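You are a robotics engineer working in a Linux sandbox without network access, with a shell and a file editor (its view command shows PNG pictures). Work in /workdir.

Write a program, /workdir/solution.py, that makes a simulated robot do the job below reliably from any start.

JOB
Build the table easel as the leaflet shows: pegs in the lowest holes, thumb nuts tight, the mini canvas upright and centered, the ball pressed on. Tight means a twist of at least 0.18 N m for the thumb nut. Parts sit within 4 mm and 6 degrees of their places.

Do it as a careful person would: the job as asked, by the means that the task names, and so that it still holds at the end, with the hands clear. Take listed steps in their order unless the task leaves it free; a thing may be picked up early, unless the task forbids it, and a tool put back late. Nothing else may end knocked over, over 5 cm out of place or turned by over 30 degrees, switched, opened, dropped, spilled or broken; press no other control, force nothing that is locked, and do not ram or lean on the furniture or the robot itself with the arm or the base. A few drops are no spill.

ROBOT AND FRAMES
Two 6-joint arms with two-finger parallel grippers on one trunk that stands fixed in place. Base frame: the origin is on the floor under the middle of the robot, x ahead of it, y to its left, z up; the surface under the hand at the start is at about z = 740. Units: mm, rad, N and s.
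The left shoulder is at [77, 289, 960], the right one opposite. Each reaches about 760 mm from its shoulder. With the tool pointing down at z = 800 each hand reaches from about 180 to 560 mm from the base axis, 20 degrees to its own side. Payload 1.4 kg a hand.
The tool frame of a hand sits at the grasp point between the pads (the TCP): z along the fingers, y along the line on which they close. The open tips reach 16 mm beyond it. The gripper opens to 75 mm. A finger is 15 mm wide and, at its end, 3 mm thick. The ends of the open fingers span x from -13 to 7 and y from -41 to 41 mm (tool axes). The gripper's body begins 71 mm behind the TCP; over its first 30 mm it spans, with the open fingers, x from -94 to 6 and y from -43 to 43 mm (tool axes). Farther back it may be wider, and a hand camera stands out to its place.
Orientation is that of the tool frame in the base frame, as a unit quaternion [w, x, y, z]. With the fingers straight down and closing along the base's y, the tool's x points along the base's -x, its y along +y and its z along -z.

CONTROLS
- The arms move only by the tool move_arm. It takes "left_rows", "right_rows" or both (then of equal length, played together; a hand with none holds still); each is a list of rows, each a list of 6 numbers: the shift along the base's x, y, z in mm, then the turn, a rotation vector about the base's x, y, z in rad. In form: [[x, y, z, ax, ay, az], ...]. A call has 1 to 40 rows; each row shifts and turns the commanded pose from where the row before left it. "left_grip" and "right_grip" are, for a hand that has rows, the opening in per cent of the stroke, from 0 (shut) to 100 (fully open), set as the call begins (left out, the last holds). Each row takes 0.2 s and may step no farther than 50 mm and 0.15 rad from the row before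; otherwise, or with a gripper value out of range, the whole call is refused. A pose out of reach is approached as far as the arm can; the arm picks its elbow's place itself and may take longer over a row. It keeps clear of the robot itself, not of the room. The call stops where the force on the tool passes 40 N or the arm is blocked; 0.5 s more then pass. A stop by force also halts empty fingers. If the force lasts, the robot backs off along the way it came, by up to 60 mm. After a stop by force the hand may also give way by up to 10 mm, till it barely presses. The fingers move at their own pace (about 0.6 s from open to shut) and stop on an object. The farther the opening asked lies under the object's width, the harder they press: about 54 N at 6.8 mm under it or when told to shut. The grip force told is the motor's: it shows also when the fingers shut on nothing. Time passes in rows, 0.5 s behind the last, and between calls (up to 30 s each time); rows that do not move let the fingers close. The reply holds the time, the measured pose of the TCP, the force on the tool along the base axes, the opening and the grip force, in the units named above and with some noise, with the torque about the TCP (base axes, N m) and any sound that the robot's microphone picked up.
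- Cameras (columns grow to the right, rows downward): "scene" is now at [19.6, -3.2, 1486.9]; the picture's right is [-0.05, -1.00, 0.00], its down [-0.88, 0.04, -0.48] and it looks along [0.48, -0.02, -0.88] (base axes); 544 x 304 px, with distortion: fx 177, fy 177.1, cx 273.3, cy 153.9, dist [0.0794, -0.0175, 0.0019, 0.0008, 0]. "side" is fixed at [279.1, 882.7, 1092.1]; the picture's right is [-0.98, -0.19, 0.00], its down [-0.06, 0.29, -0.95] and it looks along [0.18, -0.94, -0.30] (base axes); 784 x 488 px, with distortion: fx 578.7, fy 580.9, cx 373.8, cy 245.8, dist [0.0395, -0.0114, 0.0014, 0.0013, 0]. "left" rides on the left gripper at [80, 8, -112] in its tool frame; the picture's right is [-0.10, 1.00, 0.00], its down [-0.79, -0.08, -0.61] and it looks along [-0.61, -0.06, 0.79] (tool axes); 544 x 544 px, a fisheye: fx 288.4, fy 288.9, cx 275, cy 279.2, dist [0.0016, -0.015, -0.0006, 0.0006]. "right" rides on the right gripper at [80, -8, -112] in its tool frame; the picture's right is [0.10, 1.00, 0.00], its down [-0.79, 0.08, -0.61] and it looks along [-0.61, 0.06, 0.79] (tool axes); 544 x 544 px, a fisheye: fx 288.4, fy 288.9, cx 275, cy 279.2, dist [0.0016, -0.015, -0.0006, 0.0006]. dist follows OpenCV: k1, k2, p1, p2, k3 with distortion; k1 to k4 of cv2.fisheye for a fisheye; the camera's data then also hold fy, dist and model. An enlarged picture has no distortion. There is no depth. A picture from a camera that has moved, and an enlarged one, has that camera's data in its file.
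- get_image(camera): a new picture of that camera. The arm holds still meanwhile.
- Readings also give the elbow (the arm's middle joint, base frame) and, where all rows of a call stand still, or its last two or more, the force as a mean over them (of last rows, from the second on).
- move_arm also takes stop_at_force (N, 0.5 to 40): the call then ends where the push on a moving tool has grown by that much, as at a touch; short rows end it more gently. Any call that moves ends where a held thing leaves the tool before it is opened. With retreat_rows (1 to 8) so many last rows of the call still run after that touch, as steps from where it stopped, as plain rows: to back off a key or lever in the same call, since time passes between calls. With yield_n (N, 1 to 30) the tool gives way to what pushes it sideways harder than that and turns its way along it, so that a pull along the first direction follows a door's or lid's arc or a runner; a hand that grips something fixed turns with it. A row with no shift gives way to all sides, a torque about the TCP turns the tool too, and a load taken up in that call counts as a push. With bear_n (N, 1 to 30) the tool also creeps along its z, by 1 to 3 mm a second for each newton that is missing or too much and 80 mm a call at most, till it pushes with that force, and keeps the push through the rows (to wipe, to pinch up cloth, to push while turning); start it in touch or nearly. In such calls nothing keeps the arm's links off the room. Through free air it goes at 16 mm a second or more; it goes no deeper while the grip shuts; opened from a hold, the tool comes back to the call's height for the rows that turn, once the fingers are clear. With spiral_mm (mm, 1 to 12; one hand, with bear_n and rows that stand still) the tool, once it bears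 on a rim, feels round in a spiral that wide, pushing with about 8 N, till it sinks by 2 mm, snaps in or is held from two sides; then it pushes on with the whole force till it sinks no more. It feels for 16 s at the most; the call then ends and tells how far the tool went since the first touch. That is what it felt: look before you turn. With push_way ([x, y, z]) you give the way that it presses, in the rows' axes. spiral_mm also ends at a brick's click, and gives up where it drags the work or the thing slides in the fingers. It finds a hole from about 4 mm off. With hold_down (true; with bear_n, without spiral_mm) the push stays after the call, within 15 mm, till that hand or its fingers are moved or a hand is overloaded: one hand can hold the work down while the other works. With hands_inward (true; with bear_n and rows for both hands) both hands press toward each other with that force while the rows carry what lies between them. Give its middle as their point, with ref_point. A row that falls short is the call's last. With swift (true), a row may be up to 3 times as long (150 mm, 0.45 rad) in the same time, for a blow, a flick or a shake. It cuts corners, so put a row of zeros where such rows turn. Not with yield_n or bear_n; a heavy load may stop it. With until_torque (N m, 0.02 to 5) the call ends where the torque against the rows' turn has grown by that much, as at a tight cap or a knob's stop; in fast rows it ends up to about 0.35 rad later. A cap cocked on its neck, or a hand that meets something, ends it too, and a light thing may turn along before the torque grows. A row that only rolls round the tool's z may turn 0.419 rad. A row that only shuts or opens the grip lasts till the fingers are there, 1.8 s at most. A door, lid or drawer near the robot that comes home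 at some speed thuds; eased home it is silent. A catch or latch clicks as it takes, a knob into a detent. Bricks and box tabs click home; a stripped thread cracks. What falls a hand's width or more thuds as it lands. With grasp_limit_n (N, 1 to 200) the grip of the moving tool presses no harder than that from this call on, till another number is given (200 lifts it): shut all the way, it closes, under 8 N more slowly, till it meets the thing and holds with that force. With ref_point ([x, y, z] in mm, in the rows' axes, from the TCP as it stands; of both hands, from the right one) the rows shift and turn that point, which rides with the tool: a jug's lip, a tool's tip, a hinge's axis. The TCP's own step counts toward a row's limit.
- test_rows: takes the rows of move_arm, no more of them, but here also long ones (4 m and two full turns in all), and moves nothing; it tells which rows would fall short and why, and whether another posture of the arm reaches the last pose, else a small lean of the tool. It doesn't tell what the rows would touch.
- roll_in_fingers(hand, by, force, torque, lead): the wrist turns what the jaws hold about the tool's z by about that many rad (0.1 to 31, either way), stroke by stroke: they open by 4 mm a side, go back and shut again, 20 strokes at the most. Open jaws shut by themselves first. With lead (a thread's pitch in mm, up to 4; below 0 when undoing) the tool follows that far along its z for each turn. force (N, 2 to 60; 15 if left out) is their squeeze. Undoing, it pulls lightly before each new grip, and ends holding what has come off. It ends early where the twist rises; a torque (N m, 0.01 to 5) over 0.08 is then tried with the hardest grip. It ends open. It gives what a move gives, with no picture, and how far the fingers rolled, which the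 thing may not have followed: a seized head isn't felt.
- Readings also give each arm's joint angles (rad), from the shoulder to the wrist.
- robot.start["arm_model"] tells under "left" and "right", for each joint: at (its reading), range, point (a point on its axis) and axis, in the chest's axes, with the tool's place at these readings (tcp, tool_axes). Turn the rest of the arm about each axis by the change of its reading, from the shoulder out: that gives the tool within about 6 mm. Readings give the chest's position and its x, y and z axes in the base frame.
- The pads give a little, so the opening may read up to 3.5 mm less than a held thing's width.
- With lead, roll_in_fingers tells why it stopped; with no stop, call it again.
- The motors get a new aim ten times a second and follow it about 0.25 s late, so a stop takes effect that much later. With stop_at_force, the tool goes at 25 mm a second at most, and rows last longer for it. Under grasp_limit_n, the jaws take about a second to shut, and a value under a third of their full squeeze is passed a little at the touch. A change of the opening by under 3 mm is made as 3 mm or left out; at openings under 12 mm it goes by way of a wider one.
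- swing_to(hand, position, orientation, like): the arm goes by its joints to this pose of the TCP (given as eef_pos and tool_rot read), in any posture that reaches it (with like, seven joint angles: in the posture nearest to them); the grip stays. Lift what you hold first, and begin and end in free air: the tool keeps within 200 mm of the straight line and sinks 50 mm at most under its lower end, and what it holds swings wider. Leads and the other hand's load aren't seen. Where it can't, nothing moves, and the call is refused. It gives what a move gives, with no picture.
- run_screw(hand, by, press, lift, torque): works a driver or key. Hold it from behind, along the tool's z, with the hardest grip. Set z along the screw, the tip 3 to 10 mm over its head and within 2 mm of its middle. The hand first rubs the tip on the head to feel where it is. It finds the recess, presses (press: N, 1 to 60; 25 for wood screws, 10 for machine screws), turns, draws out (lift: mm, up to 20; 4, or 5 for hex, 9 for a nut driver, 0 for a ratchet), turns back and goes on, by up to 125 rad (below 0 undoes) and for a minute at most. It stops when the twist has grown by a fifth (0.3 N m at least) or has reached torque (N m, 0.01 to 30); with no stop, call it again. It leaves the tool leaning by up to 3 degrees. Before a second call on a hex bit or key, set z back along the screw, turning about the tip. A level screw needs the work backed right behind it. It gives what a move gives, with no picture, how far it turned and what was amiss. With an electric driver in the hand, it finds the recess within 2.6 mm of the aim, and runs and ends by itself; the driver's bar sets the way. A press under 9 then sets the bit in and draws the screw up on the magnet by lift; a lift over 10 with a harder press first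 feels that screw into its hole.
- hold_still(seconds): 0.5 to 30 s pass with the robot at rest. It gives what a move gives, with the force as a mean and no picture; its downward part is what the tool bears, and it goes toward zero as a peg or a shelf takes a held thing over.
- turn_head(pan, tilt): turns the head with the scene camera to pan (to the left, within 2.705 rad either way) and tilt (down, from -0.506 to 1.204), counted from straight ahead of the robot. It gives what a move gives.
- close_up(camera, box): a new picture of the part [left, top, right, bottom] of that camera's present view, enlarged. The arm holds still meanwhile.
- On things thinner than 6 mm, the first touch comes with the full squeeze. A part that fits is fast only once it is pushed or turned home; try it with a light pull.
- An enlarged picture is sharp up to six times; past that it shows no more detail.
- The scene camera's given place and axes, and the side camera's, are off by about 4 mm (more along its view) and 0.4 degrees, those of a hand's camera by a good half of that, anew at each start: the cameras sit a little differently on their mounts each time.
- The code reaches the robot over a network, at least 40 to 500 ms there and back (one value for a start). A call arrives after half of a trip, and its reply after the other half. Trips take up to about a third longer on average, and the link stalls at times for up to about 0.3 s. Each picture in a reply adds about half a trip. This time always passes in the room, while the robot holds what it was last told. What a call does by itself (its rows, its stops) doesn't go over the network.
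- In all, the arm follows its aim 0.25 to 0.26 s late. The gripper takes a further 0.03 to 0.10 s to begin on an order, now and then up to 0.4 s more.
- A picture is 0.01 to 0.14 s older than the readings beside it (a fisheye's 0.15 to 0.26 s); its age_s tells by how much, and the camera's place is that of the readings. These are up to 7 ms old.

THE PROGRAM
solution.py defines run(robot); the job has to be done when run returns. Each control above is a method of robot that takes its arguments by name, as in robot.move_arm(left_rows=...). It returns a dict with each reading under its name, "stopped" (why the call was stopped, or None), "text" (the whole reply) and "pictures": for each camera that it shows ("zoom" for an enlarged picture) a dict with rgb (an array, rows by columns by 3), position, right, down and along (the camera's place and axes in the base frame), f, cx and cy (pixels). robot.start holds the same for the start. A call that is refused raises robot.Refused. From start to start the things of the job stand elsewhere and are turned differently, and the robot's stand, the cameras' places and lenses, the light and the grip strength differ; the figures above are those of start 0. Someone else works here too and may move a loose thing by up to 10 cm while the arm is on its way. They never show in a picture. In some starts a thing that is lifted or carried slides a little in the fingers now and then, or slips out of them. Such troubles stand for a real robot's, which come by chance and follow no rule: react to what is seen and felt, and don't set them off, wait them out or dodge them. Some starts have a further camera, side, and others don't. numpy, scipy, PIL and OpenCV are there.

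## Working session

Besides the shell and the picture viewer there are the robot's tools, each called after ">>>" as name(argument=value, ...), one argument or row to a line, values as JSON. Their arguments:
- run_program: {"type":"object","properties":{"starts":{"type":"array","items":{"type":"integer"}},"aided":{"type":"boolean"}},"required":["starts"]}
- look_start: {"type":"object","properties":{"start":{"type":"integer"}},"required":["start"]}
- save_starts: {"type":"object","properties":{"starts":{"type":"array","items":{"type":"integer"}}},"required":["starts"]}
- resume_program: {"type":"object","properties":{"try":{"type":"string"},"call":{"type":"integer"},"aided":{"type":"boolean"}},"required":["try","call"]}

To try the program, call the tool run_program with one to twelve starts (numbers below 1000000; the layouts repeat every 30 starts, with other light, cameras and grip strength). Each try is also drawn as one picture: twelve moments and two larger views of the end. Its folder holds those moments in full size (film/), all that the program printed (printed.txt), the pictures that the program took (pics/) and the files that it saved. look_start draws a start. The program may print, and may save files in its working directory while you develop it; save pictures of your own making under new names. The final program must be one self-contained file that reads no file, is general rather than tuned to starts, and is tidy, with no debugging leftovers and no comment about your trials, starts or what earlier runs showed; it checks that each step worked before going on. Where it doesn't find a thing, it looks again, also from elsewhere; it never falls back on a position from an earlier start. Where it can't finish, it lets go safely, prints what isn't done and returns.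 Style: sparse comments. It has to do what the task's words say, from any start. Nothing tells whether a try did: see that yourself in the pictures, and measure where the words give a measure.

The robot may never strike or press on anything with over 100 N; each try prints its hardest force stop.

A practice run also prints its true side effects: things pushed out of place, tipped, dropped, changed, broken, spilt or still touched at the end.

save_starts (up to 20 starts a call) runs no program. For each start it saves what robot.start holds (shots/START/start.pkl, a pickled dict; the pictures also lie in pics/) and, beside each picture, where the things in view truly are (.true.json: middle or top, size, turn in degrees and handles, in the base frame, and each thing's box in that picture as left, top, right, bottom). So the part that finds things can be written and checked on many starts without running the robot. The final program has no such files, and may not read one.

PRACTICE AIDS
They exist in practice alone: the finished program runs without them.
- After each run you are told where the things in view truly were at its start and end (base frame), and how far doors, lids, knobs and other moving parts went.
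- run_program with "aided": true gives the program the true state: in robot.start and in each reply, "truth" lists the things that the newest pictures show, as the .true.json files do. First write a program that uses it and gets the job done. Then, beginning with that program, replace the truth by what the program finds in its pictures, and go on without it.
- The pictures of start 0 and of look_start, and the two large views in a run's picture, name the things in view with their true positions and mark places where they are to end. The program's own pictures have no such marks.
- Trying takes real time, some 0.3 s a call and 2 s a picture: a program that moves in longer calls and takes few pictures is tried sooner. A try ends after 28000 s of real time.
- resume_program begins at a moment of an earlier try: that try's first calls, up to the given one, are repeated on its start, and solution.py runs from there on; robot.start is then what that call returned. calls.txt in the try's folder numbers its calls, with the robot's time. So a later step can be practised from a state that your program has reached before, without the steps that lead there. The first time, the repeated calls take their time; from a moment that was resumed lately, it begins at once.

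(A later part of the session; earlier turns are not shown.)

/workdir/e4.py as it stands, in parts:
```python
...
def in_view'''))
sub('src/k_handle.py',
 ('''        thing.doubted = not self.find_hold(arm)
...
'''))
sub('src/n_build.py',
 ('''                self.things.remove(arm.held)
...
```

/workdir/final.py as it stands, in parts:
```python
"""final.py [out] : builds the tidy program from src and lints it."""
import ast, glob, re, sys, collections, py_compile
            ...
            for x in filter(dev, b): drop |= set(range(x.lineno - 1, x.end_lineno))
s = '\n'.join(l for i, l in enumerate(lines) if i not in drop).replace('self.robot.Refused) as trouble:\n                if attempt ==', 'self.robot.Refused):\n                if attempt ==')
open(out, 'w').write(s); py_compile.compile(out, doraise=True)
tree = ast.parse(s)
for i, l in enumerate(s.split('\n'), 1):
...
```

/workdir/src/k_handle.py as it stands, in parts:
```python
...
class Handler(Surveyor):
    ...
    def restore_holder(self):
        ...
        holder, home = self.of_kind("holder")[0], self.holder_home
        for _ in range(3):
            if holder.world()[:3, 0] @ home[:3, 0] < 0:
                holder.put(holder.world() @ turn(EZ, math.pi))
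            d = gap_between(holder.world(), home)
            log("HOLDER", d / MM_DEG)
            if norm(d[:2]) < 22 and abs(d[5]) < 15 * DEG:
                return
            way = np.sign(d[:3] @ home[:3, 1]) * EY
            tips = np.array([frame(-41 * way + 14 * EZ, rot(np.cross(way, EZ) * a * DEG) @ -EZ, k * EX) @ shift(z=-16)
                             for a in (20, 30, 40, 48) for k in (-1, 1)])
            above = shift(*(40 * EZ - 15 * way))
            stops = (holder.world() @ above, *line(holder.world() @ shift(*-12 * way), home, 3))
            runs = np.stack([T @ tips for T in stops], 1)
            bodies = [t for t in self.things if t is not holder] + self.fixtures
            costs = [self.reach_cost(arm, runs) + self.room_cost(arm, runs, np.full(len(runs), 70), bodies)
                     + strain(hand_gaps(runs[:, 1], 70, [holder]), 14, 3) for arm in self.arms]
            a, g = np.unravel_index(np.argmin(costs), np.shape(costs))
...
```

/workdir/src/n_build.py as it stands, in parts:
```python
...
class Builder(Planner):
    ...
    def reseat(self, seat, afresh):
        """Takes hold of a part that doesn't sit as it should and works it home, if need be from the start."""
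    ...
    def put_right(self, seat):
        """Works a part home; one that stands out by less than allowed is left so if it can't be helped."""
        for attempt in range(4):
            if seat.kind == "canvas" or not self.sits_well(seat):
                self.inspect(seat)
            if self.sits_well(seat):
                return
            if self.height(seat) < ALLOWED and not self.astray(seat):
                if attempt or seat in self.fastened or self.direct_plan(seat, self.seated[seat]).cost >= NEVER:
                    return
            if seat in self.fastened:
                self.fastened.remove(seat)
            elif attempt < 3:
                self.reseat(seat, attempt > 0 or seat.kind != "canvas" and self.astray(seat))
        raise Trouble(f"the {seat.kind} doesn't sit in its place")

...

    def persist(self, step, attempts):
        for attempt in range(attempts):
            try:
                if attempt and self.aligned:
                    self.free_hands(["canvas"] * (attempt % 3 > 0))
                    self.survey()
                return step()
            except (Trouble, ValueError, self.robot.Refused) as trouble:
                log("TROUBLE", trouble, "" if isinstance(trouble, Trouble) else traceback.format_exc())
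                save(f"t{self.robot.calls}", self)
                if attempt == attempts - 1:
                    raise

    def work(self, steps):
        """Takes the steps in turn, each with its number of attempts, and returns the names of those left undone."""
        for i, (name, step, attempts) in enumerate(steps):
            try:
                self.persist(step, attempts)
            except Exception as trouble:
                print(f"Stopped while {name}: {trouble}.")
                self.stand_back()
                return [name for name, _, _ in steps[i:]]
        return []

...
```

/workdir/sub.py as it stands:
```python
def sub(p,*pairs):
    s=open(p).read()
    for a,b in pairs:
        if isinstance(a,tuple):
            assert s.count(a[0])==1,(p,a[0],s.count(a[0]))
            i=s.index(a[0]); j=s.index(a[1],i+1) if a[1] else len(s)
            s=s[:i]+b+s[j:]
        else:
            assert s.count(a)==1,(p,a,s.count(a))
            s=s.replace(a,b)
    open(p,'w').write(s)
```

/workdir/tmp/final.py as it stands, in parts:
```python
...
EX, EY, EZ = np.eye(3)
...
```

```bash
cd /workdir && python - <<'E'
from sub import sub
sub('src/n_build.py',
    ("def persist(self, step, attempts):", "def persist(self, name, step, attempts):"),
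    ("self.persist(step, attempts)", "self.persist(name, step, attempts)"),
    ("""                if attempt == attempts - 1:
                    raise
""", """                if attempt == attempts - 1:
                    raise
                print(f"While {name}: {trouble}. Trying again.")
"""),
    ("""            elif attempt < 3:
                self.reseat(""", """            elif attempt < 3:
                print(f"The {seat.kind} doesn't sit right yet. Working it home.")
                self.reseat("""))
sub('src/k_handle.py',
    ("""            way = np.sign(d[:3] @ home[:3, 1]) * EY
""", """            print("The canvas holder has shifted. Pushing it back.")
            way = np.sign(d[:3] @ home[:3, 1]) * EY
"""))
sub('final.py', (""".replace('self.robot.Refused) as trouble:\\n                if attempt ==', 'self.robot.Refused):\\n                if attempt ==')""", ""))
E
python final.py solution.py && diff old/final_2.py solution.py; cp solution.py old/final_3.py
```

```text
undefined set()
unused globals [] ['numpy']
unused attrs set()
3068 lines
2028a2029
>             print("The canvas holder has shifted. Pushing it back.")
2956a2958
>                 print(f"The {seat.kind} doesn't sit right yet. Working it home.")
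3007c3009
<     def persist(self, step, attempts):
---
>     def persist(self, name, step, attempts):
3014c3016
<             except (Trouble, ValueError, self.robot.Refused):
---
>             except (Trouble, ValueError, self.robot.Refused) as trouble:
3016a3019
>                 print(f"While {name}: {trouble}. Trying again.")
3022c3025
<                 self.persist(step, attempts)
---
>                 self.persist(name, step, attempts)
```

>>> run_program(
  starts=[2010,2011,2012,2013,2014,2015,2016,2017,2018,2019],
  aided=false,
)

```text
start 2010: the program ran to its end; ended at 1884 s after 874 calls; force stops 0; side effects: none; picture: runs/090_start2010/film.png
truly, at the start (base frame, mm): easel base middle [558.0, 5.0, 764.0], turned 171.0 degrees; easel upright middle [430.0, 271.0, 748.0], turned 2.0 degrees; ledge peg middle [523.0, -274.0, 747.0], turned -21.0 degrees; easel upright middle [465.0, 286.0, 748.0], turned 0.0 degrees; ledge peg middle [379.0, -59.0, 747.0], turned 47.0 degrees; canvas ledge middle [422.0, -468.0, 750.0], turned 13.0 degrees; cross rail middle [606.0, -391.0, 748.0], turned -120.0 degrees; easel mast middle [350.0, 283.0, 746.0], turned 9.0 degrees; mini canvas middle [553.0, 322.0, 821.0], turned -78.0 degrees; canvas clamp middle [585.0, -148.0, 753.0], turned -62.0 degrees; thumb nut middle [455.0, -226.0, 747.0], turned 110.0 degrees; thumb nut middle [311.0, -239.0, 747.0], turned -123.0 degrees; mast ball middle [330.0, 52.0, 751.0], turned 50.0 degrees; peg holder middle [360.0, -350.0, 755.0], turned -90.0 degrees; canvas holder middle [553.0, 322.0, 755.0], turned -78.0 degrees
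truly, at the end (base frame, mm): easel base middle [368.0, 23.0, 764.0], turned 89.0 degrees; easel upright middle [380.0, 88.0, 848.0], turned 88.0 degrees; ledge peg middle [392.0, 88.0, 803.0], turned 93.0 degrees; easel upright middle [378.0, -42.0, 848.0], turned 89.0 degrees; ledge peg middle [390.0, -42.0, 803.0], turned 112.0 degrees; canvas ledge middle [398.0, 23.0, 821.0], turned 89.0 degrees; cross rail middle [366.0, 23.0, 916.0], turned -90.0 degrees; easel mast middle [371.0, 24.0, 887.0], turned 90.0 degrees; mini canvas middle [395.0, 24.0, 898.0], turned 89.0 degrees; canvas clamp middle [367.0, 24.0, 976.0], turned 89.0 degrees; thumb nut middle [365.0, 88.0, 931.0], turned 127.0 degrees; thumb nut middle [363.0, -41.0, 931.0], turned -162.0 degrees; mast ball middle [347.0, 24.0, 1015.0], turned 136.0 degrees; peg holder middle [360.0, -350.0, 755.0], turned -90.0 degrees; canvas holder middle [550.0, 322.0, 755.0], turned -78.0 degrees
The canvas doesn't sit right yet. Working it home.
The canvas holder has shifted. Pushing it back.
The easel is built.

start 2011: the program ran to its end; ended at 2109 s after 880 calls; force stops 0; side effects: none; picture: runs/090_start2011/film.png
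truly, at the start (base frame, mm): easel base middle [551.0, 133.0, 764.0], turned 5.0 degrees; easel upright middle [566.0, 399.0, 748.0], turned -11.0 degrees; ledge peg middle [392.0, -389.0, 747.0], turned -2.0 degrees; easel upright middle [451.0, 337.0, 748.0], turned 12.0 degrees; ledge peg middle [378.0, 53.0, 747.0], turned -51.0 degrees; canvas ledge middle [574.0, -83.0, 750.0], turned 20.0 degrees; cross rail middle [549.0, -243.0, 748.0], turned 17.0 degrees; easel mast middle [378.0, 291.0, 746.0], turned 0.0 degrees; mini canvas middle [738.0, 366.0, 821.0], turned -99.0 degrees; canvas clamp middle [723.0, 56.0, 753.0], turned -112.0 degrees; thumb nut middle [494.0, -326.0, 747.0], turned -168.0 degrees; thumb nut middle [420.0, -159.0, 747.0], turned 130.0 degrees; mast ball middle [729.0, -206.0, 751.0], turned -16.0 degrees; peg holder middle [410.0, -300.0, 755.0], turned -90.0 degrees
truly, at the end (base frame, mm): easel base middle [419.0, -93.0, 764.0], turned 81.0 degrees; easel upright middle [419.0, -159.0, 848.0], turned 80.0 degrees; ledge peg middle [431.0, -161.0, 803.0], turned 87.0 degrees; easel upright middle [440.0, -31.0, 848.0], turned 79.0 degrees; ledge peg middle [452.0, -32.0, 803.0], turned 57.0 degrees; canvas ledge middle [448.0, -98.0, 821.0], turned 81.0 degrees; cross rail middle [418.0, -93.0, 916.0], turned 80.0 degrees; easel mast middle [422.0, -94.0, 887.0], turned 80.0 degrees; mini canvas middle [445.0, -98.0, 898.0], turned 80.0 degrees; canvas clamp middle [419.0, -93.0, 976.0], turned 80.0 degrees; thumb nut middle [405.0, -157.0, 931.0], turned 169.0 degrees; thumb nut middle [426.0, -28.0, 931.0], turned -104.0 degrees; mast ball middle [399.0, -90.0, 1015.0], turned -41.0 degrees; peg holder middle [410.0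, -300.0, 755.0], turned -90.0 degrees; wine charm box middle [430.0, -740.0, 753.0], turned -82.0 degrees
The canvas holder has shifted. Pushing it back.
The easel is built.

start 2012: the program ran to its end; ended at 1995 s after 777 calls; force stops 0; side effects: none; picture: runs/090_start2012/film.png
truly, at the start (base frame, mm): easel base middle [517.0, 111.0, 764.0], turned -87.0 degrees; easel upright middle [418.0, 458.0, 748.0], turned -3.0 degrees; ledge peg middle [388.0, -104.0, 747.0], turned 152.0 degrees; easel upright middle [565.0, 393.0, 748.0], turned -6.0 degrees; ledge peg middle [440.0, -213.0, 747.0], turned 76.0 degrees; canvas ledge middle [533.0, -51.0, 750.0], turned 3.0 degrees; cross rail middle [580.0, -152.0, 748.0], turned -13.0 degrees; easel mast middle [347.0, 341.0, 746.0], turned -3.0 degrees; mini canvas middle [720.0, 381.0, 821.0], turned -85.0 degrees; canvas clamp middle [296.0, -122.0, 753.0], turned -178.0 degrees; thumb nut middle [362.0, -42.0, 747.0], turned -45.0 degrees; thumb nut middle [469.0, -362.0, 747.0], turned -4.0 degrees; mast ball middle [523.0, -291.0, 751.0], turned -48.0 degrees; peg holder middle [360.0, -250.0, 755.0], turned -90.0 degrees
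truly, at the end (base frame, mm): easel base middle [381.0, 87.0, 764.0], turned -178.0 degrees; easel upright middle [445.0, 101.0, 848.0], turned 1.0 degrees; ledge peg middle [315.0, 107.0, 803.0], turned -180.0 degrees; easel upright middle [316.0, 96.0, 848.0], turned 2.0 degrees; ledge peg middle [445.0, 114.0, 803.0], turned 175.0 degrees; canvas ledge middle [380.0, 118.0, 821.0], turned -178.0 degrees; cross rail middle [380.0, 86.0, 916.0], turned 3.0 degrees; easel mast middle [380.0, 91.0, 887.0], turned 3.0 degrees; mini canvas middle [380.0, 114.0, 898.0], turned -177.0 degrees; canvas clamp middle [380.0, 88.0, 976.0], turned -178.0 degrees; thumb nut middle [445.0, 87.0, 931.0], turned -64.0 degrees; thumb nut middle [316.0, 81.0, 931.0], turned -55.0 degrees; mast ball middle [380.0, 67.0, 1015.0], turned -14.0 degrees; peg holder middle [360.0, -250.0, 755.0], turned -90.0 degrees; wine charm box middle [380.0, -690.0, 753.0], turned -82.0 degrees
The peg doesn't sit right yet. Working it home.
The canvas holder has shifted. Pushing it back.
The easel is built.

start 2013: the program ran to its end; ended at 2152 s after 839 calls; force stops 0; side effects: none; picture: runs/090_start2013/film.png
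truly, at the start (base frame, mm): easel base middle [486.0, 133.0, 764.0], turned -156.0 degrees; easel upright middle [363.0, 415.0, 748.0], turned 0.0 degrees; ledge peg middle [492.0, -23.0, 747.0], turned -146.0 degrees; easel upright middle [435.0, 426.0, 748.0], turned 24.0 degrees; ledge peg middle [395.0, -168.0, 747.0], turned 33.0 degrees; canvas ledge middle [410.0, -91.0, 750.0], turned 179.0 degrees; cross rail middle [527.0, -323.0, 748.0], turned 169.0 degrees; easel mast middle [302.0, 468.0, 746.0], turned 3.0 degrees; mini canvas middle [600.0, 466.0, 821.0], turned -121.0 degrees; canvas clamp middle [589.0, -82.0, 753.0], turned 146.0 degrees; thumb nut middle [445.0, -241.0, 747.0], turned -155.0 degrees; thumb nut middle [311.0, -10.0, 747.0], turned 108.0 degrees; mast ball middle [389.0, -231.0, 751.0], turned 161.0 degrees; peg holder middle [310.0, -200.0, 755.0], turned -90.0 degrees
truly, at the end (base frame, mm): easel base middle [340.0, 47.0, 764.0], turned 180.0 degrees; easel upright middle [275.0, 57.0, 848.0], turned -1.0 degrees; ledge peg middle [275.0, 70.0, 803.0], turned 176.0 degrees; easel upright middle [405.0, 57.0, 848.0], turned 0.0 degrees; ledge peg middle [404.0, 69.0, 803.0], turned 175.0 degrees; canvas ledge middle [340.0, 76.0, 821.0], turned 180.0 degrees; cross rail middle [340.0, 44.0, 915.0], turned 180.0 degrees; easel mast middle [340.0, 49.0, 887.0], turned 0.0 degrees; mini canvas middle [277.0, 291.0, 749.0], turned -177.0 degrees; canvas clamp middle [589.0, -82.0, 753.0], turned 146.0 degrees; thumb nut middle [405.0, 41.0, 930.0], turned 93.0 degrees; thumb nut middle [275.0, 42.0, 930.0], turned 172.0 degrees; mast ball middle [389.0, -231.0, 751.0], turned 161.0 degrees; wine charm box middle [330.0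, -640.0, 753.0], turned -82.0 degrees; varnish jar middle [330.0, -740.0, 760.0], turned -90.0 degrees; brush box middle [440.0, -680.0, 751.0], turned -92.0 degrees
While fitting the upright: the upright isn't where it was. Trying again.
While fitting the nut: the nut has slipped from the fingers. Trying again.
While fitting the canvas: the left arm was stopped: stopped in row 18 (left hand): the held thing left the tool; the commanded pose is now the measured one. Trying again.
While fitting the canvas: the canvas lies so that it can't be taken. Trying again.
While fitting the canvas: the canvas lies so that it can't be taken. Trying again.
While fitting the canvas: the canvas lies so that it can't be taken. Trying again.
While fitting the canvas: the canvas lies so that it can't be taken. Trying again.
While fitting the canvas: the canvas lies so that it can't be taken. Trying again.
While fitting the canvas: the canvas lies so that it can't be taken. Trying again.
While fitting the canvas: the canvas lies so that it can't be taken. Trying again.
While fitting the canvas: the canvas lies so that it can't be taken. Trying again.
While fitting the canvas: the canvas lies so that it can't be taken. Trying again.
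While fitting the canvas: the canvas lies so that it can't be taken. Trying again.
Stopped while fitting the canvas: the canvas lies so that it can't be taken.
Not done: fitting the canvas, fitting the clamp, fitting the ball.

start 2014: the program ran to its end; ended at 1771 s after 905 calls; force stops 0; side effects: none; picture: runs/090_start2014/film.png
truly, at the start (base frame, mm): easel base middle [564.0, 191.0, 764.0], turned -1.0 degrees; easel upright middle [504.0, 469.0, 748.0], turned -1.0 degrees; ledge peg middle [318.0, 257.0, 747.0], turned 81.0 degrees; easel upright middle [441.0, 514.0, 748.0], turned 10.0 degrees; ledge peg middle [305.0, -113.0, 747.0], turned -107.0 degrees; canvas ledge middle [332.0, 25.0, 750.0], turned -91.0 degrees; cross rail middle [476.0, 38.0, 748.0], turned -20.0 degrees; easel mast middle [368.0, 565.0, 746.0], turned 1.0 degrees; mini canvas middle [652.0, 497.0, 821.0], turned -114.0 degrees; canvas clamp middle [604.0, -155.0, 753.0], turned 76.0 degrees; thumb nut middle [432.0, -110.0, 747.0], turned 76.0 degrees; thumb nut middle [584.0, -246.0, 747.0], turned 10.0 degrees; mast ball middle [540.0, -67.0, 751.0], turned -75.0 degrees; wine charm box middle [380.0, -590.0, 753.0], turned -82.0 degrees; peg holder middle [360.0, -150.0, 755.0], turned -90.0 degrees; varnish jar middle [380.0, -690.0, 760.0], turned -90.0 degrees
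truly, at the end (base frame, mm): easel base middle [416.0, 32.0, 764.0], turned 158.0 degrees; easel upright middle [480.0, 17.0, 848.0], turned -23.0 degrees; ledge peg middle [486.0, 30.0, 803.0], turned 152.0 degrees; easel upright middle [360.0, 67.0, 848.0], turned -24.0 degrees; ledge peg middle [365.0, 80.0, 803.0], turned 152.0 degrees; canvas ledge middle [428.0, 59.0, 821.0], turned 158.0 degrees; cross rail middle [414.0, 30.0, 916.0], turned -22.0 degrees; easel mast middle [416.0, 34.0, 887.0], turned -22.0 degrees; mini canvas middle [425.0, 56.0, 898.0], turned 157.0 degrees; canvas clamp middle [415.0, 30.0, 976.0], turned 158.0 degrees; thumb nut middle [474.0, 3.0, 930.0], turned -8.0 degrees; thumb nut middle [354.0, 53.0, 931.0], turned 118.0 degrees; mast ball middle [407.0, 11.0, 1014.0], turned -84.0 degrees; wine charm box middle [380.0, -590.0, 753.0], turned -82.0 degrees; varnish jar middle [380.0, -690.0, 760.0], turned -90.0 degrees; brush box middle [490.0, -630.0, 751.0], turned -92.0 degrees
The easel is built.

start 2015: the program ran to its end; ended at 2010 s after 871 calls; force stops 0; side effects: none; picture: runs/090_start2015/film.png
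truly, at the start (base frame, mm): easel base middle [536.0, 176.0, 764.0], turned 61.0 degrees; easel upright middle [392.0, 446.0, 748.0], turned -10.0 degrees; ledge peg middle [371.0, 83.0, 747.0], turned 152.0 degrees; easel upright middle [457.0, 476.0, 748.0], turned 1.0 degrees; ledge peg middle [315.0, 114.0, 747.0], turned 146.0 degrees; canvas ledge middle [472.0, -24.0, 750.0], turned 2.0 degrees; cross rail middle [481.0, -147.0, 748.0], turned 5.0 degrees; easel mast middle [337.0, 494.0, 746.0], turned 2.0 degrees; mini canvas middle [611.0, 493.0, 821.0], turned -63.0 degrees; canvas clamp middle [297.0, -127.0, 753.0], turned -4.0 degrees; thumb nut middle [618.0, -210.0, 747.0], turned 117.0 degrees; thumb nut middle [480.0, -233.0, 747.0], turned -147.0 degrees; mast ball middle [620.0, -64.0, 751.0], turned -145.0 degrees; wine charm box middle [380.0, -640.0, 753.0], turned -82.0 degrees; peg holder middle [360.0, -200.0, 755.0], turned -90.0 degrees; varnish jar middle [380.0, -740.0, 760.0], turned -90.0 degrees
truly, at the end (base frame, mm): easel base middle [365.0, 52.0, 764.0], turned 89.0 degrees; easel upright middle [378.0, 116.0, 848.0], turned 88.0 degrees; ledge peg middle [386.0, -13.0, 803.0], turned 82.0 degrees; easel upright middle [375.0, -13.0, 848.0], turned 87.0 degrees; ledge peg middle [390.0, 116.0, 803.0], turned 66.0 degrees; canvas ledge middle [395.0, 51.0, 821.0], turned 89.0 degrees; cross rail middle [364.0, 52.0, 916.0], turned 88.0 degrees; easel mast middle [369.0, 52.0, 887.0], turned 88.0 degrees; mini canvas middle [392.0, 52.0, 898.0], turned 89.0 degrees; canvas clamp middle [365.0, 52.0, 976.0], turned 88.0 degrees; thumb nut middle [363.0, 117.0, 931.0], turned -177.0 degrees; thumb nut middle [360.0,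 -13.0, 931.0], turned -35.0 degrees; mast ball middle [345.0, 53.0, 1015.0], turned -60.0 degrees; wine charm box middle [380.0, -640.0, 753.0], turned -82.0 degrees; varnish jar middle [380.0, -740.0, 760.0], turned -90.0 degrees; peg holder middle [360.0, -200.0, 755.0], turned -90.0 degrees
The upright doesn't sit right yet. Working it home.
While fitting the peg: the peg isn't where it was. Trying again.
The canvas doesn't sit right yet. Working it home.
The canvas holder has shifted. Pushing it back.
The easel is built.

start 2016: the program ran to its end; ended at 2438 s after 911 calls; force stops 0; side effects: none; picture: runs/090_start2016/film.png
truly, at the start (base frame, mm): easel base middle [547.0, 183.0, 764.0], turned 2.0 degrees; easel upright middle [468.0, 400.0, 748.0], turned 5.0 degrees; ledge peg middle [367.0, 24.0, 747.0], turned 24.0 degrees; easel upright middle [515.0, 436.0, 748.0], turned 0.0 degrees; ledge peg middle [493.0, -357.0, 747.0], turned -157.0 degrees; canvas ledge middle [523.0, 4.0, 750.0], turned -1.0 degrees; cross rail middle [538.0, -120.0, 748.0], turned -6.0 degrees; easel mast middle [397.0, 387.0, 746.0], turned -3.0 degrees; mini canvas middle [614.0, 456.0, 821.0], turned -71.0 degrees; canvas clamp middle [665.0, -205.0, 753.0], turned -130.0 degrees; thumb nut middle [589.0, -60.0, 747.0], turned 115.0 degrees; thumb nut middle [684.0, -13.0, 747.0], turned -173.0 degrees; mast ball middle [358.0, -62.0, 751.0], turned 40.0 degrees; wine charm box middle [430.0, -640.0, 753.0], turned -82.0 degrees; peg holder middle [410.0, -200.0, 755.0], turned -90.0 degrees; varnish jar middle [430.0, -740.0, 760.0], turned -90.0 degrees
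truly, at the end (base frame, mm): easel base middle [485.0, 108.0, 764.0], turned 40.0 degrees; easel upright middle [443.0, 57.0, 848.0], turned 40.0 degrees; ledge peg middle [450.0, 48.0, 803.0], turned 63.0 degrees; easel upright middle [541.0, 141.0, 848.0], turned 39.0 degrees; ledge peg middle [549.0, 132.0, 803.0], turned 47.0 degrees; canvas ledge middle [504.0, 85.0, 821.0], turned 40.0 degrees; cross rail middle [484.0, 109.0, 916.0], turned 41.0 degrees; easel mast middle [487.0, 105.0, 887.0], turned 40.0 degrees; mini canvas middle [501.0, 88.0, 898.0], turned 41.0 degrees; canvas clamp middle [485.0, 108.0, 976.0], turned 40.0 degrees; thumb nut middle [433.0, 68.0, 931.0], turned 158.0 degrees; thumb nut middle [532.0, 152.0, 931.0], turned -130.0 degrees; mast ball middle [471.0, 123.0, 1015.0], turned 56.0 degrees; wine charm box middle [430.0, -640.0, 753.0], turned -82.0 degrees; varnish jar middle [430.0, -740.0, 760.0], turned -90.0 degrees; peg holder middle [410.0, -200.0, 755.0], turned -90.0 degrees
While fitting the ledge: no grip gets the ledge to its place. Trying again.
The canvas holder has shifted. Pushing it back.
The easel is built.

start 2017: the program ran to its end; ended at 1838 s after 819 calls; force stops 0; side effects: none; picture: runs/090_start2017/film.png
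truly, at the start (base frame, mm): easel base middle [488.0, 184.0, 764.0], turned -138.0 degrees; easel upright middle [347.0, 457.0, 748.0], turned 3.0 degrees; ledge peg middle [422.0, -200.0, 747.0], turned 87.0 degrees; easel upright middle [410.0, 448.0, 748.0], turned -5.0 degrees; ledge peg middle [445.0, -118.0, 747.0], turned -41.0 degrees; canvas ledge middle [289.0, 128.0, 750.0], turned 85.0 degrees; cross rail middle [357.0, -28.0, 748.0], turned -7.0 degrees; easel mast middle [292.0, 498.0, 746.0], turned 4.0 degrees; mini canvas middle [510.0, 468.0, 821.0], turned -108.0 degrees; canvas clamp middle [522.0, -37.0, 753.0], turned -139.0 degrees; thumb nut middle [267.0, -126.0, 747.0], turned 54.0 degrees; thumb nut middle [618.0, -75.0, 747.0], turned -154.0 degrees; mast ball middle [612.0, -5.0, 751.0], turned -87.0 degrees; peg holder middle [310.0, -200.0, 755.0], turned -90.0 degrees; wine charm box middle [330.0, -640.0, 753.0], turned -82.0 degrees; canvas holder middle [510.0, 468.0, 755.0], turned -108.0 degrees
truly, at the end (base frame, mm): easel base middle [443.0, 123.0, 764.0], turned 91.0 degrees; easel upright middle [456.0, 58.0, 848.0], turned 90.0 degrees; ledge peg middle [468.0, 58.0, 803.0], turned 113.0 degrees; easel upright middle [453.0, 188.0, 848.0], turned 90.0 degrees; ledge peg middle [465.0, 188.0, 803.0], turned 84.0 degrees; canvas ledge middle [474.0, 123.0, 821.0], turned 91.0 degrees; cross rail middle [443.0, 122.0, 916.0], turned -89.0 degrees; easel mast middle [447.0, 123.0, 887.0], turned 91.0 degrees; mini canvas middle [471.0, 124.0, 898.0], turned 91.0 degrees; canvas clamp middle [444.0, 123.0, 976.0], turned 91.0 degrees; thumb nut middle [441.0, 58.0, 931.0], turned 56.0 degrees; thumb nut middle [438.0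, 187.0, 931.0], turned -99.0 degrees; mast ball middle [424.0, 123.0, 1015.0], turned -42.0 degrees; wine charm box middle [330.0, -640.0, 753.0], turned -82.0 degrees; canvas holder middle [510.0, 468.0, 755.0], turned -108.0 degrees; varnish jar middle [330.0, -740.0, 760.0], turned -90.0 degrees
While taking bearings: the left hand's camera doesn't find the parts where the head saw them. Trying again.
The easel is built.

start 2018: the program ran to its end; ended at 1877 s after 764 calls; force stops 0; side effects: none; picture: runs/090_start2018/film.png
truly, at the start (base frame, mm): easel base middle [336.0, 140.0, 764.0], turned -171.0 degrees; easel upright middle [283.0, 445.0, 748.0], turned -1.0 degrees; ledge peg middle [188.0, 57.0, 747.0], turned 15.0 degrees; easel upright middle [360.0, 410.0, 748.0], turned -24.0 degrees; ledge peg middle [397.0, -271.0, 747.0], turned -88.0 degrees; canvas ledge middle [347.0, -32.0, 750.0], turned 173.0 degrees; cross rail middle [285.0, -159.0, 748.0], turned -6.0 degrees; easel mast middle [236.0, 415.0, 746.0], turned -4.0 degrees; mini canvas middle [582.0, 366.0, 821.0], turned -84.0 degrees; canvas clamp middle [517.0, -300.0, 753.0], turned 179.0 degrees; thumb nut middle [581.0, -156.0, 747.0], turned 120.0 degrees; thumb nut middle [315.0, -395.0, 747.0], turned 10.0 degrees; mast ball middle [516.0, 10.0, 751.0], turned 67.0 degrees; peg holder middle [260.0, -250.0, 755.0], turned -90.0 degrees; leaflet middle [735.0, -76.0, 873.0], turned -94.0 degrees; canvas holder middle [583.0, 366.0, 755.0], turned -84.0 degrees
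truly, at the end (base frame, mm): easel base middle [351.0, 20.0, 764.0], turned 164.0 degrees; easel upright middle [417.0, 13.0, 848.0], turned -16.0 degrees; ledge peg middle [421.0, 25.0, 803.0], turned 170.0 degrees; easel upright middle [292.0, 49.0, 848.0], turned -17.0 degrees; ledge peg middle [295.0, 61.0, 803.0], turned -22.0 degrees; canvas ledge middle [360.0, 49.0, 821.0], turned 164.0 degrees; cross rail middle [351.0, 18.0, 916.0], turned -16.0 degrees; easel mast middle [352.0, 23.0, 887.0], turned -16.0 degrees; mini canvas middle [359.0, 44.0, 898.0], turned 164.0 degrees; canvas clamp middle [351.0, 19.0, 976.0], turned 164.0 degrees; thumb nut middle [288.0, 34.0, 931.0], turned 89.0 degrees; thumb nut middle [413.0, -1.0, 930.0], turned 19.0 degrees; mast ball middle [345.0, -1.0, 1014.0], turned -39.0 degrees; wine charm box middle [280.0, -690.0, 753.0], turned -82.0 degrees; peg holder middle [260.0, -250.0, 755.0], turned -90.0 degrees; brush box middle [390.0, -730.0, 751.0], turned -92.0 degrees
While fitting the peg: the peg isn't where it was. Trying again.
The canvas holder has shifted. Pushing it back.
The easel is built.

start 2019: the program ran to its end; ended at 2350 s after 1127 calls; force stops 0; side effects: none; picture: runs/090_start2019/film.png
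truly, at the start (base frame, mm): easel base middle [402.0, 237.0, 764.0], turned -124.0 degrees; easel upright middle [498.0, 482.0, 748.0], turned -1.0 degrees; ledge peg middle [312.0, -65.0, 747.0], turned 113.0 degrees; easel upright middle [407.0, 483.0, 748.0], turned 9.0 degrees; ledge peg middle [618.0, -171.0, 747.0], turned -94.0 degrees; canvas ledge middle [430.0, 24.0, 750.0], turned -167.0 degrees; cross rail middle [435.0, -72.0, 748.0], turned 178.0 degrees; easel mast middle [329.0, 561.0, 746.0], turned 1.0 degrees; mini canvas middle [678.0, 510.0, 821.0], turned -118.0 degrees; canvas clamp middle [363.0, -250.0, 753.0], turned -109.0 degrees; thumb nut middle [629.0, 191.0, 747.0], turned -11.0 degrees; thumb nut middle [650.0, -69.0, 747.0], turned -12.0 degrees; mast ball middle [645.0, 244.0, 751.0], turned 34.0 degrees; wine charm box middle [380.0, -590.0, 753.0], turned -82.0 degrees; peg holder middle [360.0, -150.0, 755.0], turned -90.0 degrees; varnish jar middle [380.0, -690.0, 760.0], turned -90.0 degrees
truly, at the end (base frame, mm): easel base middle [410.0, 192.0, 764.0], turned -161.0 degrees; easel upright middle [345.0, 181.0, 848.0], turned 19.0 degrees; ledge peg middle [465.0, 234.0, 803.0], turned -164.0 degrees; easel upright middle [469.0, 222.0, 848.0], turned 19.0 degrees; ledge peg middle [341.0, 193.0, 803.0], turned -166.0 degrees; canvas ledge middle [432.0, 535.0, 750.0], turned -84.0 degrees; cross rail middle [435.0, -72.0, 748.0], turned 178.0 degrees; easel mast middle [329.0, 561.0, 746.0], turned 1.0 degrees; mini canvas middle [678.0, 510.0, 821.0], turned -118.0 degrees; canvas clamp middle [363.0, -250.0, 753.0], turned -109.0 degrees; thumb nut middle [629.0, 191.0, 747.0], turned -11.0 degrees; thumb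 nut middle [650.0, -69.0, 747.0], turned -12.0 degrees; mast ball middle [645.0, 244.0, 751.0], turned 34.0 degrees; wine charm box middle [380.0, -590.0, 753.0], turned -82.0 degrees; varnish jar middle [380.0, -690.0, 760.0], turned -90.0 degrees; brush box middle [490.0, -630.0, 751.0], turned -92.0 degrees
While fitting the ledge: no grip gets the ledge to its place. Trying again.
While fitting the ledge: no grip gets the ledge to its place. Trying again.
While fitting the ledge: no grip gets the ledge to its place. Trying again.
While fitting the ledge: no grip gets the ledge to its place. Trying again.
While fitting the ledge: no grip gets the ledge to its place. Trying again.
While fitting the ledge: no grip gets the ledge to its place. Trying again.
While fitting the ledge: no grip gets the ledge to its place. Trying again.
While fitting the ledge: no grip gets the ledge to its place. Trying again.
While fitting the ledge: no grip gets the ledge to its place. Trying again.
While fitting the ledge: no grip gets the ledge to its place. Trying again.
While fitting the ledge: no grip gets the ledge to its place. Trying again.
Stopped while fitting the ledge: no grip gets the ledge to its place.
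Not done: fitting the ledge, fitting the rail, fitting the nut, fitting the nut, fitting the mast, fitting the canvas, fitting the clamp, fitting the ball.
```

View /workdir/runs/090_start2013/film.png

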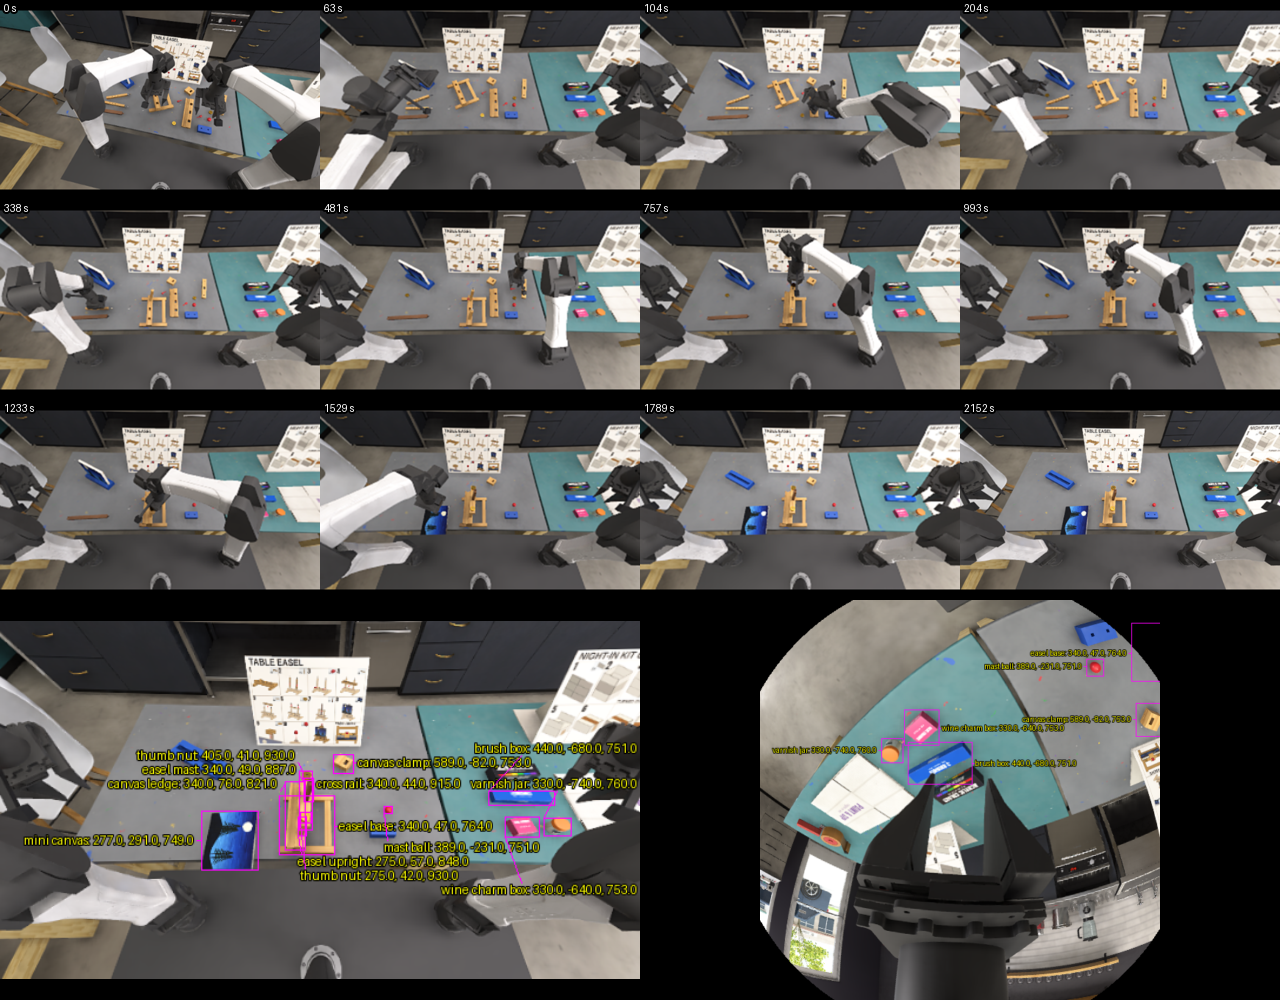

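View /workdir/runs/090_start2019/film.png

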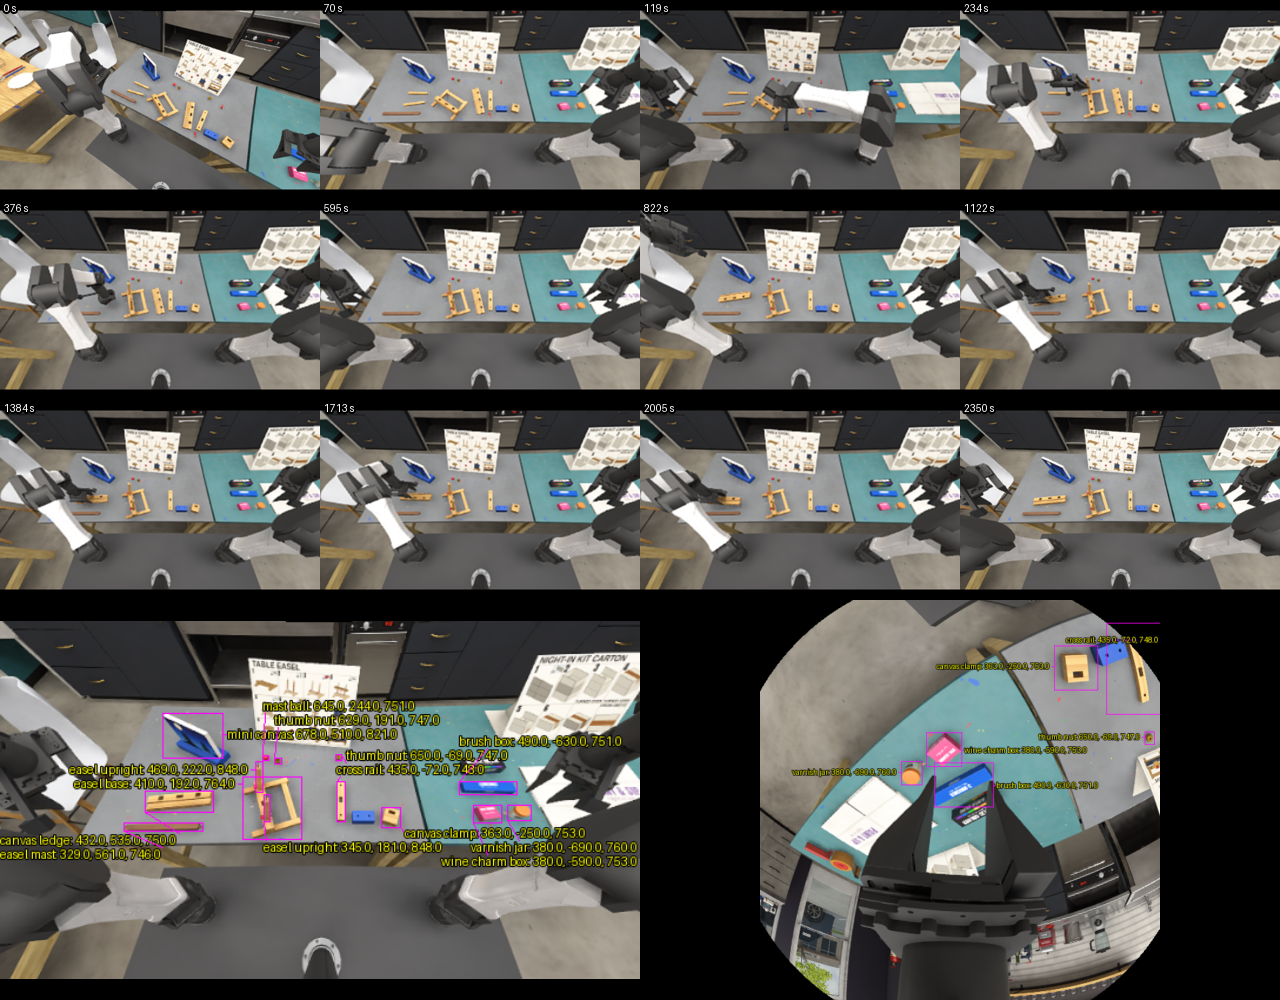

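```bash
cd /workdir && sed -n 275,375p src/l_mate.py && cat src/m_site.py
```

```text
        """Looks at a seated part from aside, with whichever hand gets a good view."""
        thing, spot = self.seated[seat], apply(self.guide(seat), seat.lead + seat.tell * seat.out)
        groups = [[(thing.kind, thing.world())], [(t.kind, t.world()) for t in self.easel() if t is not thing]]
        measure = self.beam()[:3, 0] if seat.kind == "canvas" else self.way_out(seat)
        for arm in sorted(self.arms, key=lambda a: norm(a.T[:3, 3] - spot)):
            self.park(self.other(arm))
            if self.find_vantage(arm, self.space(arm), spot, measure, groups, self.things, np.zeros((0, 3)), seat.span):
                watch = partial(self.watch, arm, seat, thing, seat.tell, rivals=RIVALS)
                if max(watch(12) or seat.kind == "canvas" and watch(36), watch(5)) > 0.6:
                    log(" inspected", seat.kind, self.offset(thing, seat, seat.poses[0]) / MM_DEG)
                    return True
        return False

    def release(self, arm, seat, P):
        thing = arm.held
        self.let_go(arm, self.base(), -2 * self.way_out(seat) * (seat.kind == "peg"))
        thing.put(thing.local() @ inv(P) @ seat.poses[0], self.base())
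        self.seated[seat] = thing

    def grip_table(self, seat, thing, rough):
        """The part's grips, and for each arm what they cost at the seat, with the pose to seat it in."""
        coming, shut, width, dislike = grips_for(thing, rough)
        first, which = distinct(np.c_[shut.reshape(-1, 16), width])
        for arm in self.arms:
            cost, goals = self.seat_costs(arm, seat, thing, shut[first], width[first], self.beam())
            yield arm, coming, shut, width, cost[which] + dislike, goals[which]

    def direct_plan(self, seat, thing):
        plans = []
        for arm, coming, shut, width, cost, goals in self.grip_table(seat, thing, self.racked(thing)):
            cost = self.pick_costs(arm, thing, coming, opening(coming, shut, width), cost)
            i = cost.argmin()
            plans.append(Plan(cost[i], arm, coming[i], shut[i], width[i], goals[i]))
        return min(plans, key=lambda p: p.cost)

    def staged_plan(self, seat, thing, rest=None, short=np.eye(4)):
        """Moves the part to a spot from which it can be seated, as it lies or to just short of another rest."""
        spots, crowding = self.spots(thing, rest)
        onward = np.full(len(spots), NEVER)
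        lying = thing if rest is None else new_thing(thing.kind, rest)
        for arm, coming, _, width, cost, _ in self.grip_table(seat, lying, False):
            g = np.argsort(cost)[:30]
            total = cost[g] + self.reach_cost(arm, self.approach(spots[:, None] @ coming[g]))
            s = np.argsort(total.min(1))[:120]
            best = g[total[s].argmin(1)]
            bodies = [t for t in self.things if t is not thing] + self.fixtures
            room = self.room_cost(arm, self.approach(spots[s] @ coming[best]), np.minimum(75, width[best] + 15), bodies)
            onward[s] = np.minimum(onward[s], total[s].min(1) + room)
        good = np.argsort(onward + crowding)[:60]
        return self.transfer_plan(thing, spots[good] @ short, (onward + crowding)[good])

    def tumble_plans(self, seat, thing):
        """Plans that lay a fallen part on another side; the hand can't turn quite so far, so it tips the last bit."""
        T = thing.world()
        for axis in np.unique([y for _, y, _, _ in GRIPS[thing.kind] if abs(T[2, :3] @ y) < 0.14], axis=0):
            for k in (-1, 1):
                rest, landing = (on_table(thing.kind, T @ turn(axis, k * a * DEG)) for a in (90, 77.5))
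                if apply(rest, thing.shape.centre)[2] < TABLE + 32:
                    yield self.staged_plan(seat, thing, rest, inv(rest) @ landing)

    def loose(self, kind):
        return [t for t in self.of_kind(kind) if t.parent is None]

    def fetch(self, seat):
        """Takes a part for the seat in a grip that can seat it, laying it elsewhere first if need be."""
        for thing in self.movables():
            if thing.kind != seat.kind and unevenness(thing.kind, thing.world()) > 4:
                self.clear_away(thing)
        for moves in range(4):
            loose = self.loose(seat.kind)
            if not loose:
                raise Trouble(f"the {seat.kind} can't be found")
            for thing in loose:
                if thing.fallen and thing.kind in SMALL:
                    self.examine(thing)
            plan, thing = min(((self.direct_plan(seat, t), t) for t in loose), key=lambda p: p[0].cost)
            log("DIRECT", seat.kind, plan.arm.hand, round(plan.cost, 2), plan.shut[:3].round(2).tolist())
            if plan.cost > 4 + 3 * moves and not self.racked(thing):
                rest = resting("canvas")[0] if seat.kind == "canvas" else None
                staged = [(p, t) for t in loose for p in [self.staged_plan(seat, t, rest)] if p]
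                tumbling = not staged and plan.cost >= NEVER and seat.kind in SMALL
                if tumbling:
                    staged = [(p, t) for t in loose if upset(t) for p in self.tumble_plans(seat, t) if p]
                first, part = min(staged, key=lambda p: p[0].cost, default=(None, None))
                log("STAGED", tumbling, first and (first.arm.hand, round(first.cost, 2), first.goal[:3, 3]))
                if first and first.cost + 2 + 3 * moves < plan.cost:
                    self.pick(part, first)
                    self.put_down(first.arm, first.goal)
                    if tumbling:
                        self.mistrust(part)
                    continue
            if plan.cost < NEVER:
                self.pick(thing, plan)
                return plan.arm
            if self.racked(thing):
                break
            if not self.bring_near():
                self.clear_away(thing)
        raise Trouble(f"no grip gets the {seat.kind} to its place")




# ---------------------------------------------------------------- choosing where the easel is built

STAGING = 2.0
YARD = Shape(GREY).box((-125, 125), (-107, 107), (0, 60)).done()


def built_before(seat, T):
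    """Stand-ins for the easel on a base at T as it is when the seat's turn comes."""
    return [Node(T, shape=SHAPES["base"])] + [Node(T @ BEAM @ s.poses[0], shape=SHAPES[s.kind])
                                              for s in SEATS[:SEATS.index(seat)]]


class Planner(Fastener):
    def menu(self, seat):
        """Runs of tool poses (base's axes) that seat a part clear of the easel, their openings, and costs by arm."""
        thing, on_table = self.of_kind(seat.kind)[-seat.side], shift(0, 0, TABLE)
        coming, shut, width, dislike = grips_for(thing, seat.kind == "canvas")
        taking = np.array([self.pick_costs(a, thing, coming, opening(coming, shut, width), dislike) for a in self.arms])
        if seat.kind != "canvas":
            taking = np.minimum(taking, dislike + STAGING)
        runs, grip, which = seat.runs(shut, width)
        runs, gaps, cost = BEAM @ runs, np.minimum(75, width[grip] + 10), np.full((2, len(runs)), NEVER)
        for row, values in zip(cost, taking):
            np.minimum.at(row, which, values[:, None] + 0 * which)
        keep = np.flatnonzero((cost.min(0) < NEVER) & (runs[:, 0, 2, 2] < 0.3))
        keep = keep[np.argsort(cost.min(0)[keep] + self.rng.uniform(0, 2, len(keep)))[:600]]
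        for gap in np.unique(gaps[keep]):
            k = keep[gaps[keep] == gap]
            clear = hand_gaps((on_table @ runs[k]).reshape(-1, 4, 4), gap, built_before(seat, on_table), 5)
            cost[:, k] += strain(clear.reshape(len(k), -1).min(1), 7, 1)
        keep = keep[cost.min(0)[keep] < NEVER][:220]
        return runs[keep], gaps[keep], cost[:, keep]

    def movables(self):
        return [t for t in self.things if t.kind in GRIPS and t.kind not in ("base", "canvas") and t.parent is None]

    def far_parts(self, bodies, cost):
        """The far parts that cost more than that to take from among the bodies."""
        return [t for t in self.movables() if self.distance(middle(t)) > 560 and self.taking_cost(t, bodies) > cost]

    def clear(self, area):
        for thing in self.movables():
            if part_gaps(thing.kind, thing.world()[None], [area], False)[0] < 0:
                self.clear_away(thing)

    def hemmed_in(self, thing):
        """Whether the easel, once it has grown, would keep the hands from a part."""
        seat = [s for s in SEATS if s.kind == thing.kind][-1]
        later = self.taking_cost(thing, [t for t in self.things if t.kind != "base"] + built_before(seat, self.site))
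        return later > 8 and later > self.taking_cost(thing) + 4

    def sites(self):
        """Poses of the base from which every part can be seated, and their costs."""
        grid = [(x, y, a) for x in np.arange(self.edge + 100, 560, 20) for y in np.arange(-200, 241, 25)
                for a in np.arange(24) * 15 * DEG]
        T = np.array([shift(x, y, TABLE) @ turn(EZ, a) for x, y, a in grid] + [self.base().world()])
        T = T[apply(T, CLOUDS["base"])[..., 0].min(1) > self.edge + 3]
        fixed = [t for t in self.things if t.kind in ("holder", "block", "canvas")] + self.fixtures
        cost = strain(part_gaps("base", T, fixed + [self.lane()], False), 40, 10)
        for thing in self.far_parts(self.things, 12):
            inward = unit(min((self.shoulders() - middle(thing)) * (1, 1, 0), key=norm))
            track = [Node(moved(thing.world(), s * inward), shape=thing.shape) for s in (50, 100, 150)]
            cost += np.minimum(8, strain(part_gaps("base", T, track, False), 40, 10))
        for thing in self.movables():
            own = apply(np.linalg.inv(T), apply(thing.world(), CLOUDS[thing.kind][::3]))
            cost += 1.2 * (np.abs(own[..., :2]) < YARD.high[:2]).all(2).any(1)
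        menus = {seat: self.menu(seat) for seat in SEATS}
        for seat in sorted(SEATS, key=lambda s: len(menus[s][0])):
            T, cost = T[cost < NEVER], cost[cost < NEVER]
            runs, _, extra = menus[seat]
            for k in batches(len(T), 100):
                ends = T[k, None, None] @ runs[:, [0, -1]]
                by_arm = [self.reach_cost(a, ends) + e for a, e in zip(self.arms, extra)]
                cost[k] += np.min(by_arm, (0, 2), initial=NEVER)
        best = np.argsort(cost)[:40]
        T, cost = T[best], cost[best]
        for i in np.flatnonzero(cost < NEVER):
            for seat, (runs, gaps, extra) in menus.items():
                free, hindered = [], []
                for arm, e in zip(self.arms, extra):
                    plain = self.reach_cost(arm, T[i] @ runs) + e
                    k = np.argsort(plain)[:12]
                    poses = (T[i] @ runs[k]).reshape(-1, 4, 4)
                    limbs = Space(arm, None, built_before(seat, T[i]) + fixed, 0).limbs(arm.joints(poses)[0]) + 4
                    clear = np.minimum(limbs, hand_gaps(poses, gaps[k].max(), fixed + [PLATFORM], NEVER))
                    free.append(plain.min())
                    hindered.append((plain[k] + strain(clear.reshape(len(k), -1).min(1), 20, 4)).min())
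                cost[i] += min(hindered) - min(free)
        return T[cost < NEVER], cost[cost < NEVER]

    def carry(self, thing, plan):
        if plan is None:
            raise Trouble(f"the {thing.kind} can't be moved")
        self.pick(thing, plan)
        self.put_down(plan.arm, plan.goal)

    def bring_near(self):
        """Drags in the parts that are too far away to be gripped, and tells whether there were any."""
        for count in range(6):
            plans = [(self.drag_plan(t), t) for t in self.far_parts([self.base()], 22)]
            plan, thing = min(plans, key=lambda p: p[0].cost, default=(None, None))
            if not plans or plan.cost >= NEVER:
                break
            self.drag(thing, plan)
            self.survey()
        return count > 0

    def clear_away(self, thing):
        spots, crowding = self.spots(thing)
        near = norm(apply(spots, [thing.shape.centre])[:, 0, :2] - self.site[:2, 3], axis=1)
        cost = crowding + np.maximum(0, 260 - near) / 50
        best = np.argsort(cost)[:60]
        self.carry(thing, self.transfer_plan(thing, spots[best], cost[best]))

    def make_site(self):
        """Clears the place chosen for the easel, sets the base down there and leaves every part within reach."""
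        if self.site is None:
            T, cost = self.sites()
            if not len(T):
                raise Trouble("there is no place to build the easel")
            self.site = T[np.argmin(cost - 1.5 * np.isclose(T, self.base().world()).all((1, 2)))]
            self.reserved = [Node(self.site, shape=YARD), self.lane()]
            log("SITE", self.site[:3, 3], yaw_of(self.site) / DEG, cost.min())
        self.clear(self.reserved[0])
        self.free_parts()
        self.move_base()
        self.bring_near()
        self.free_parts()

    def free_parts(self):
        for thing in self.movables():
            if self.hemmed_in(thing):
                log("HEMMED", thing.kind)
                self.clear_away(thing)

    def move_base(self):
        base = self.base()
        for _ in range(4):
            d = gap_between(base.world(), self.site)
            if norm(d[:2]) < 14 and abs(d[5]) < 6 * DEG and unevenness("base", base.world()) < 4:
                return
            plan = self.transfer_plan(base, self.site[None], np.zeros(1))
            log("BASE", plan and (plan.arm.hand, plan.cost))
            if plan is None or plan.cost > 12:
                spots = np.array([moved(self.site @ turn(EZ, a * 20 * DEG), (x, y, 0)) for a in range(18)
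                                  for x in (0, 40) for y in (-60, 0, 60)])
                spots = spots[apply(spots, CLOUDS["base"])[..., 0].min(1) > self.edge]
                cost = strain(part_gaps("base", spots, [t for t in self.things if t is not base], False), 25, 8)
                halfway = self.transfer_plan(base, spots, cost + np.abs(gap_between(spots, self.site)[:, 5]))
                log("HALFWAY", halfway and (halfway.arm.hand, halfway.cost))
                plan = halfway if plan is None or halfway and halfway.cost + 5 < plan.cost else plan
            self.carry(base, plan)
            self.look_at(plan.arm, base, 10)
        raise Trouble("the base can't be brought to its place")
```

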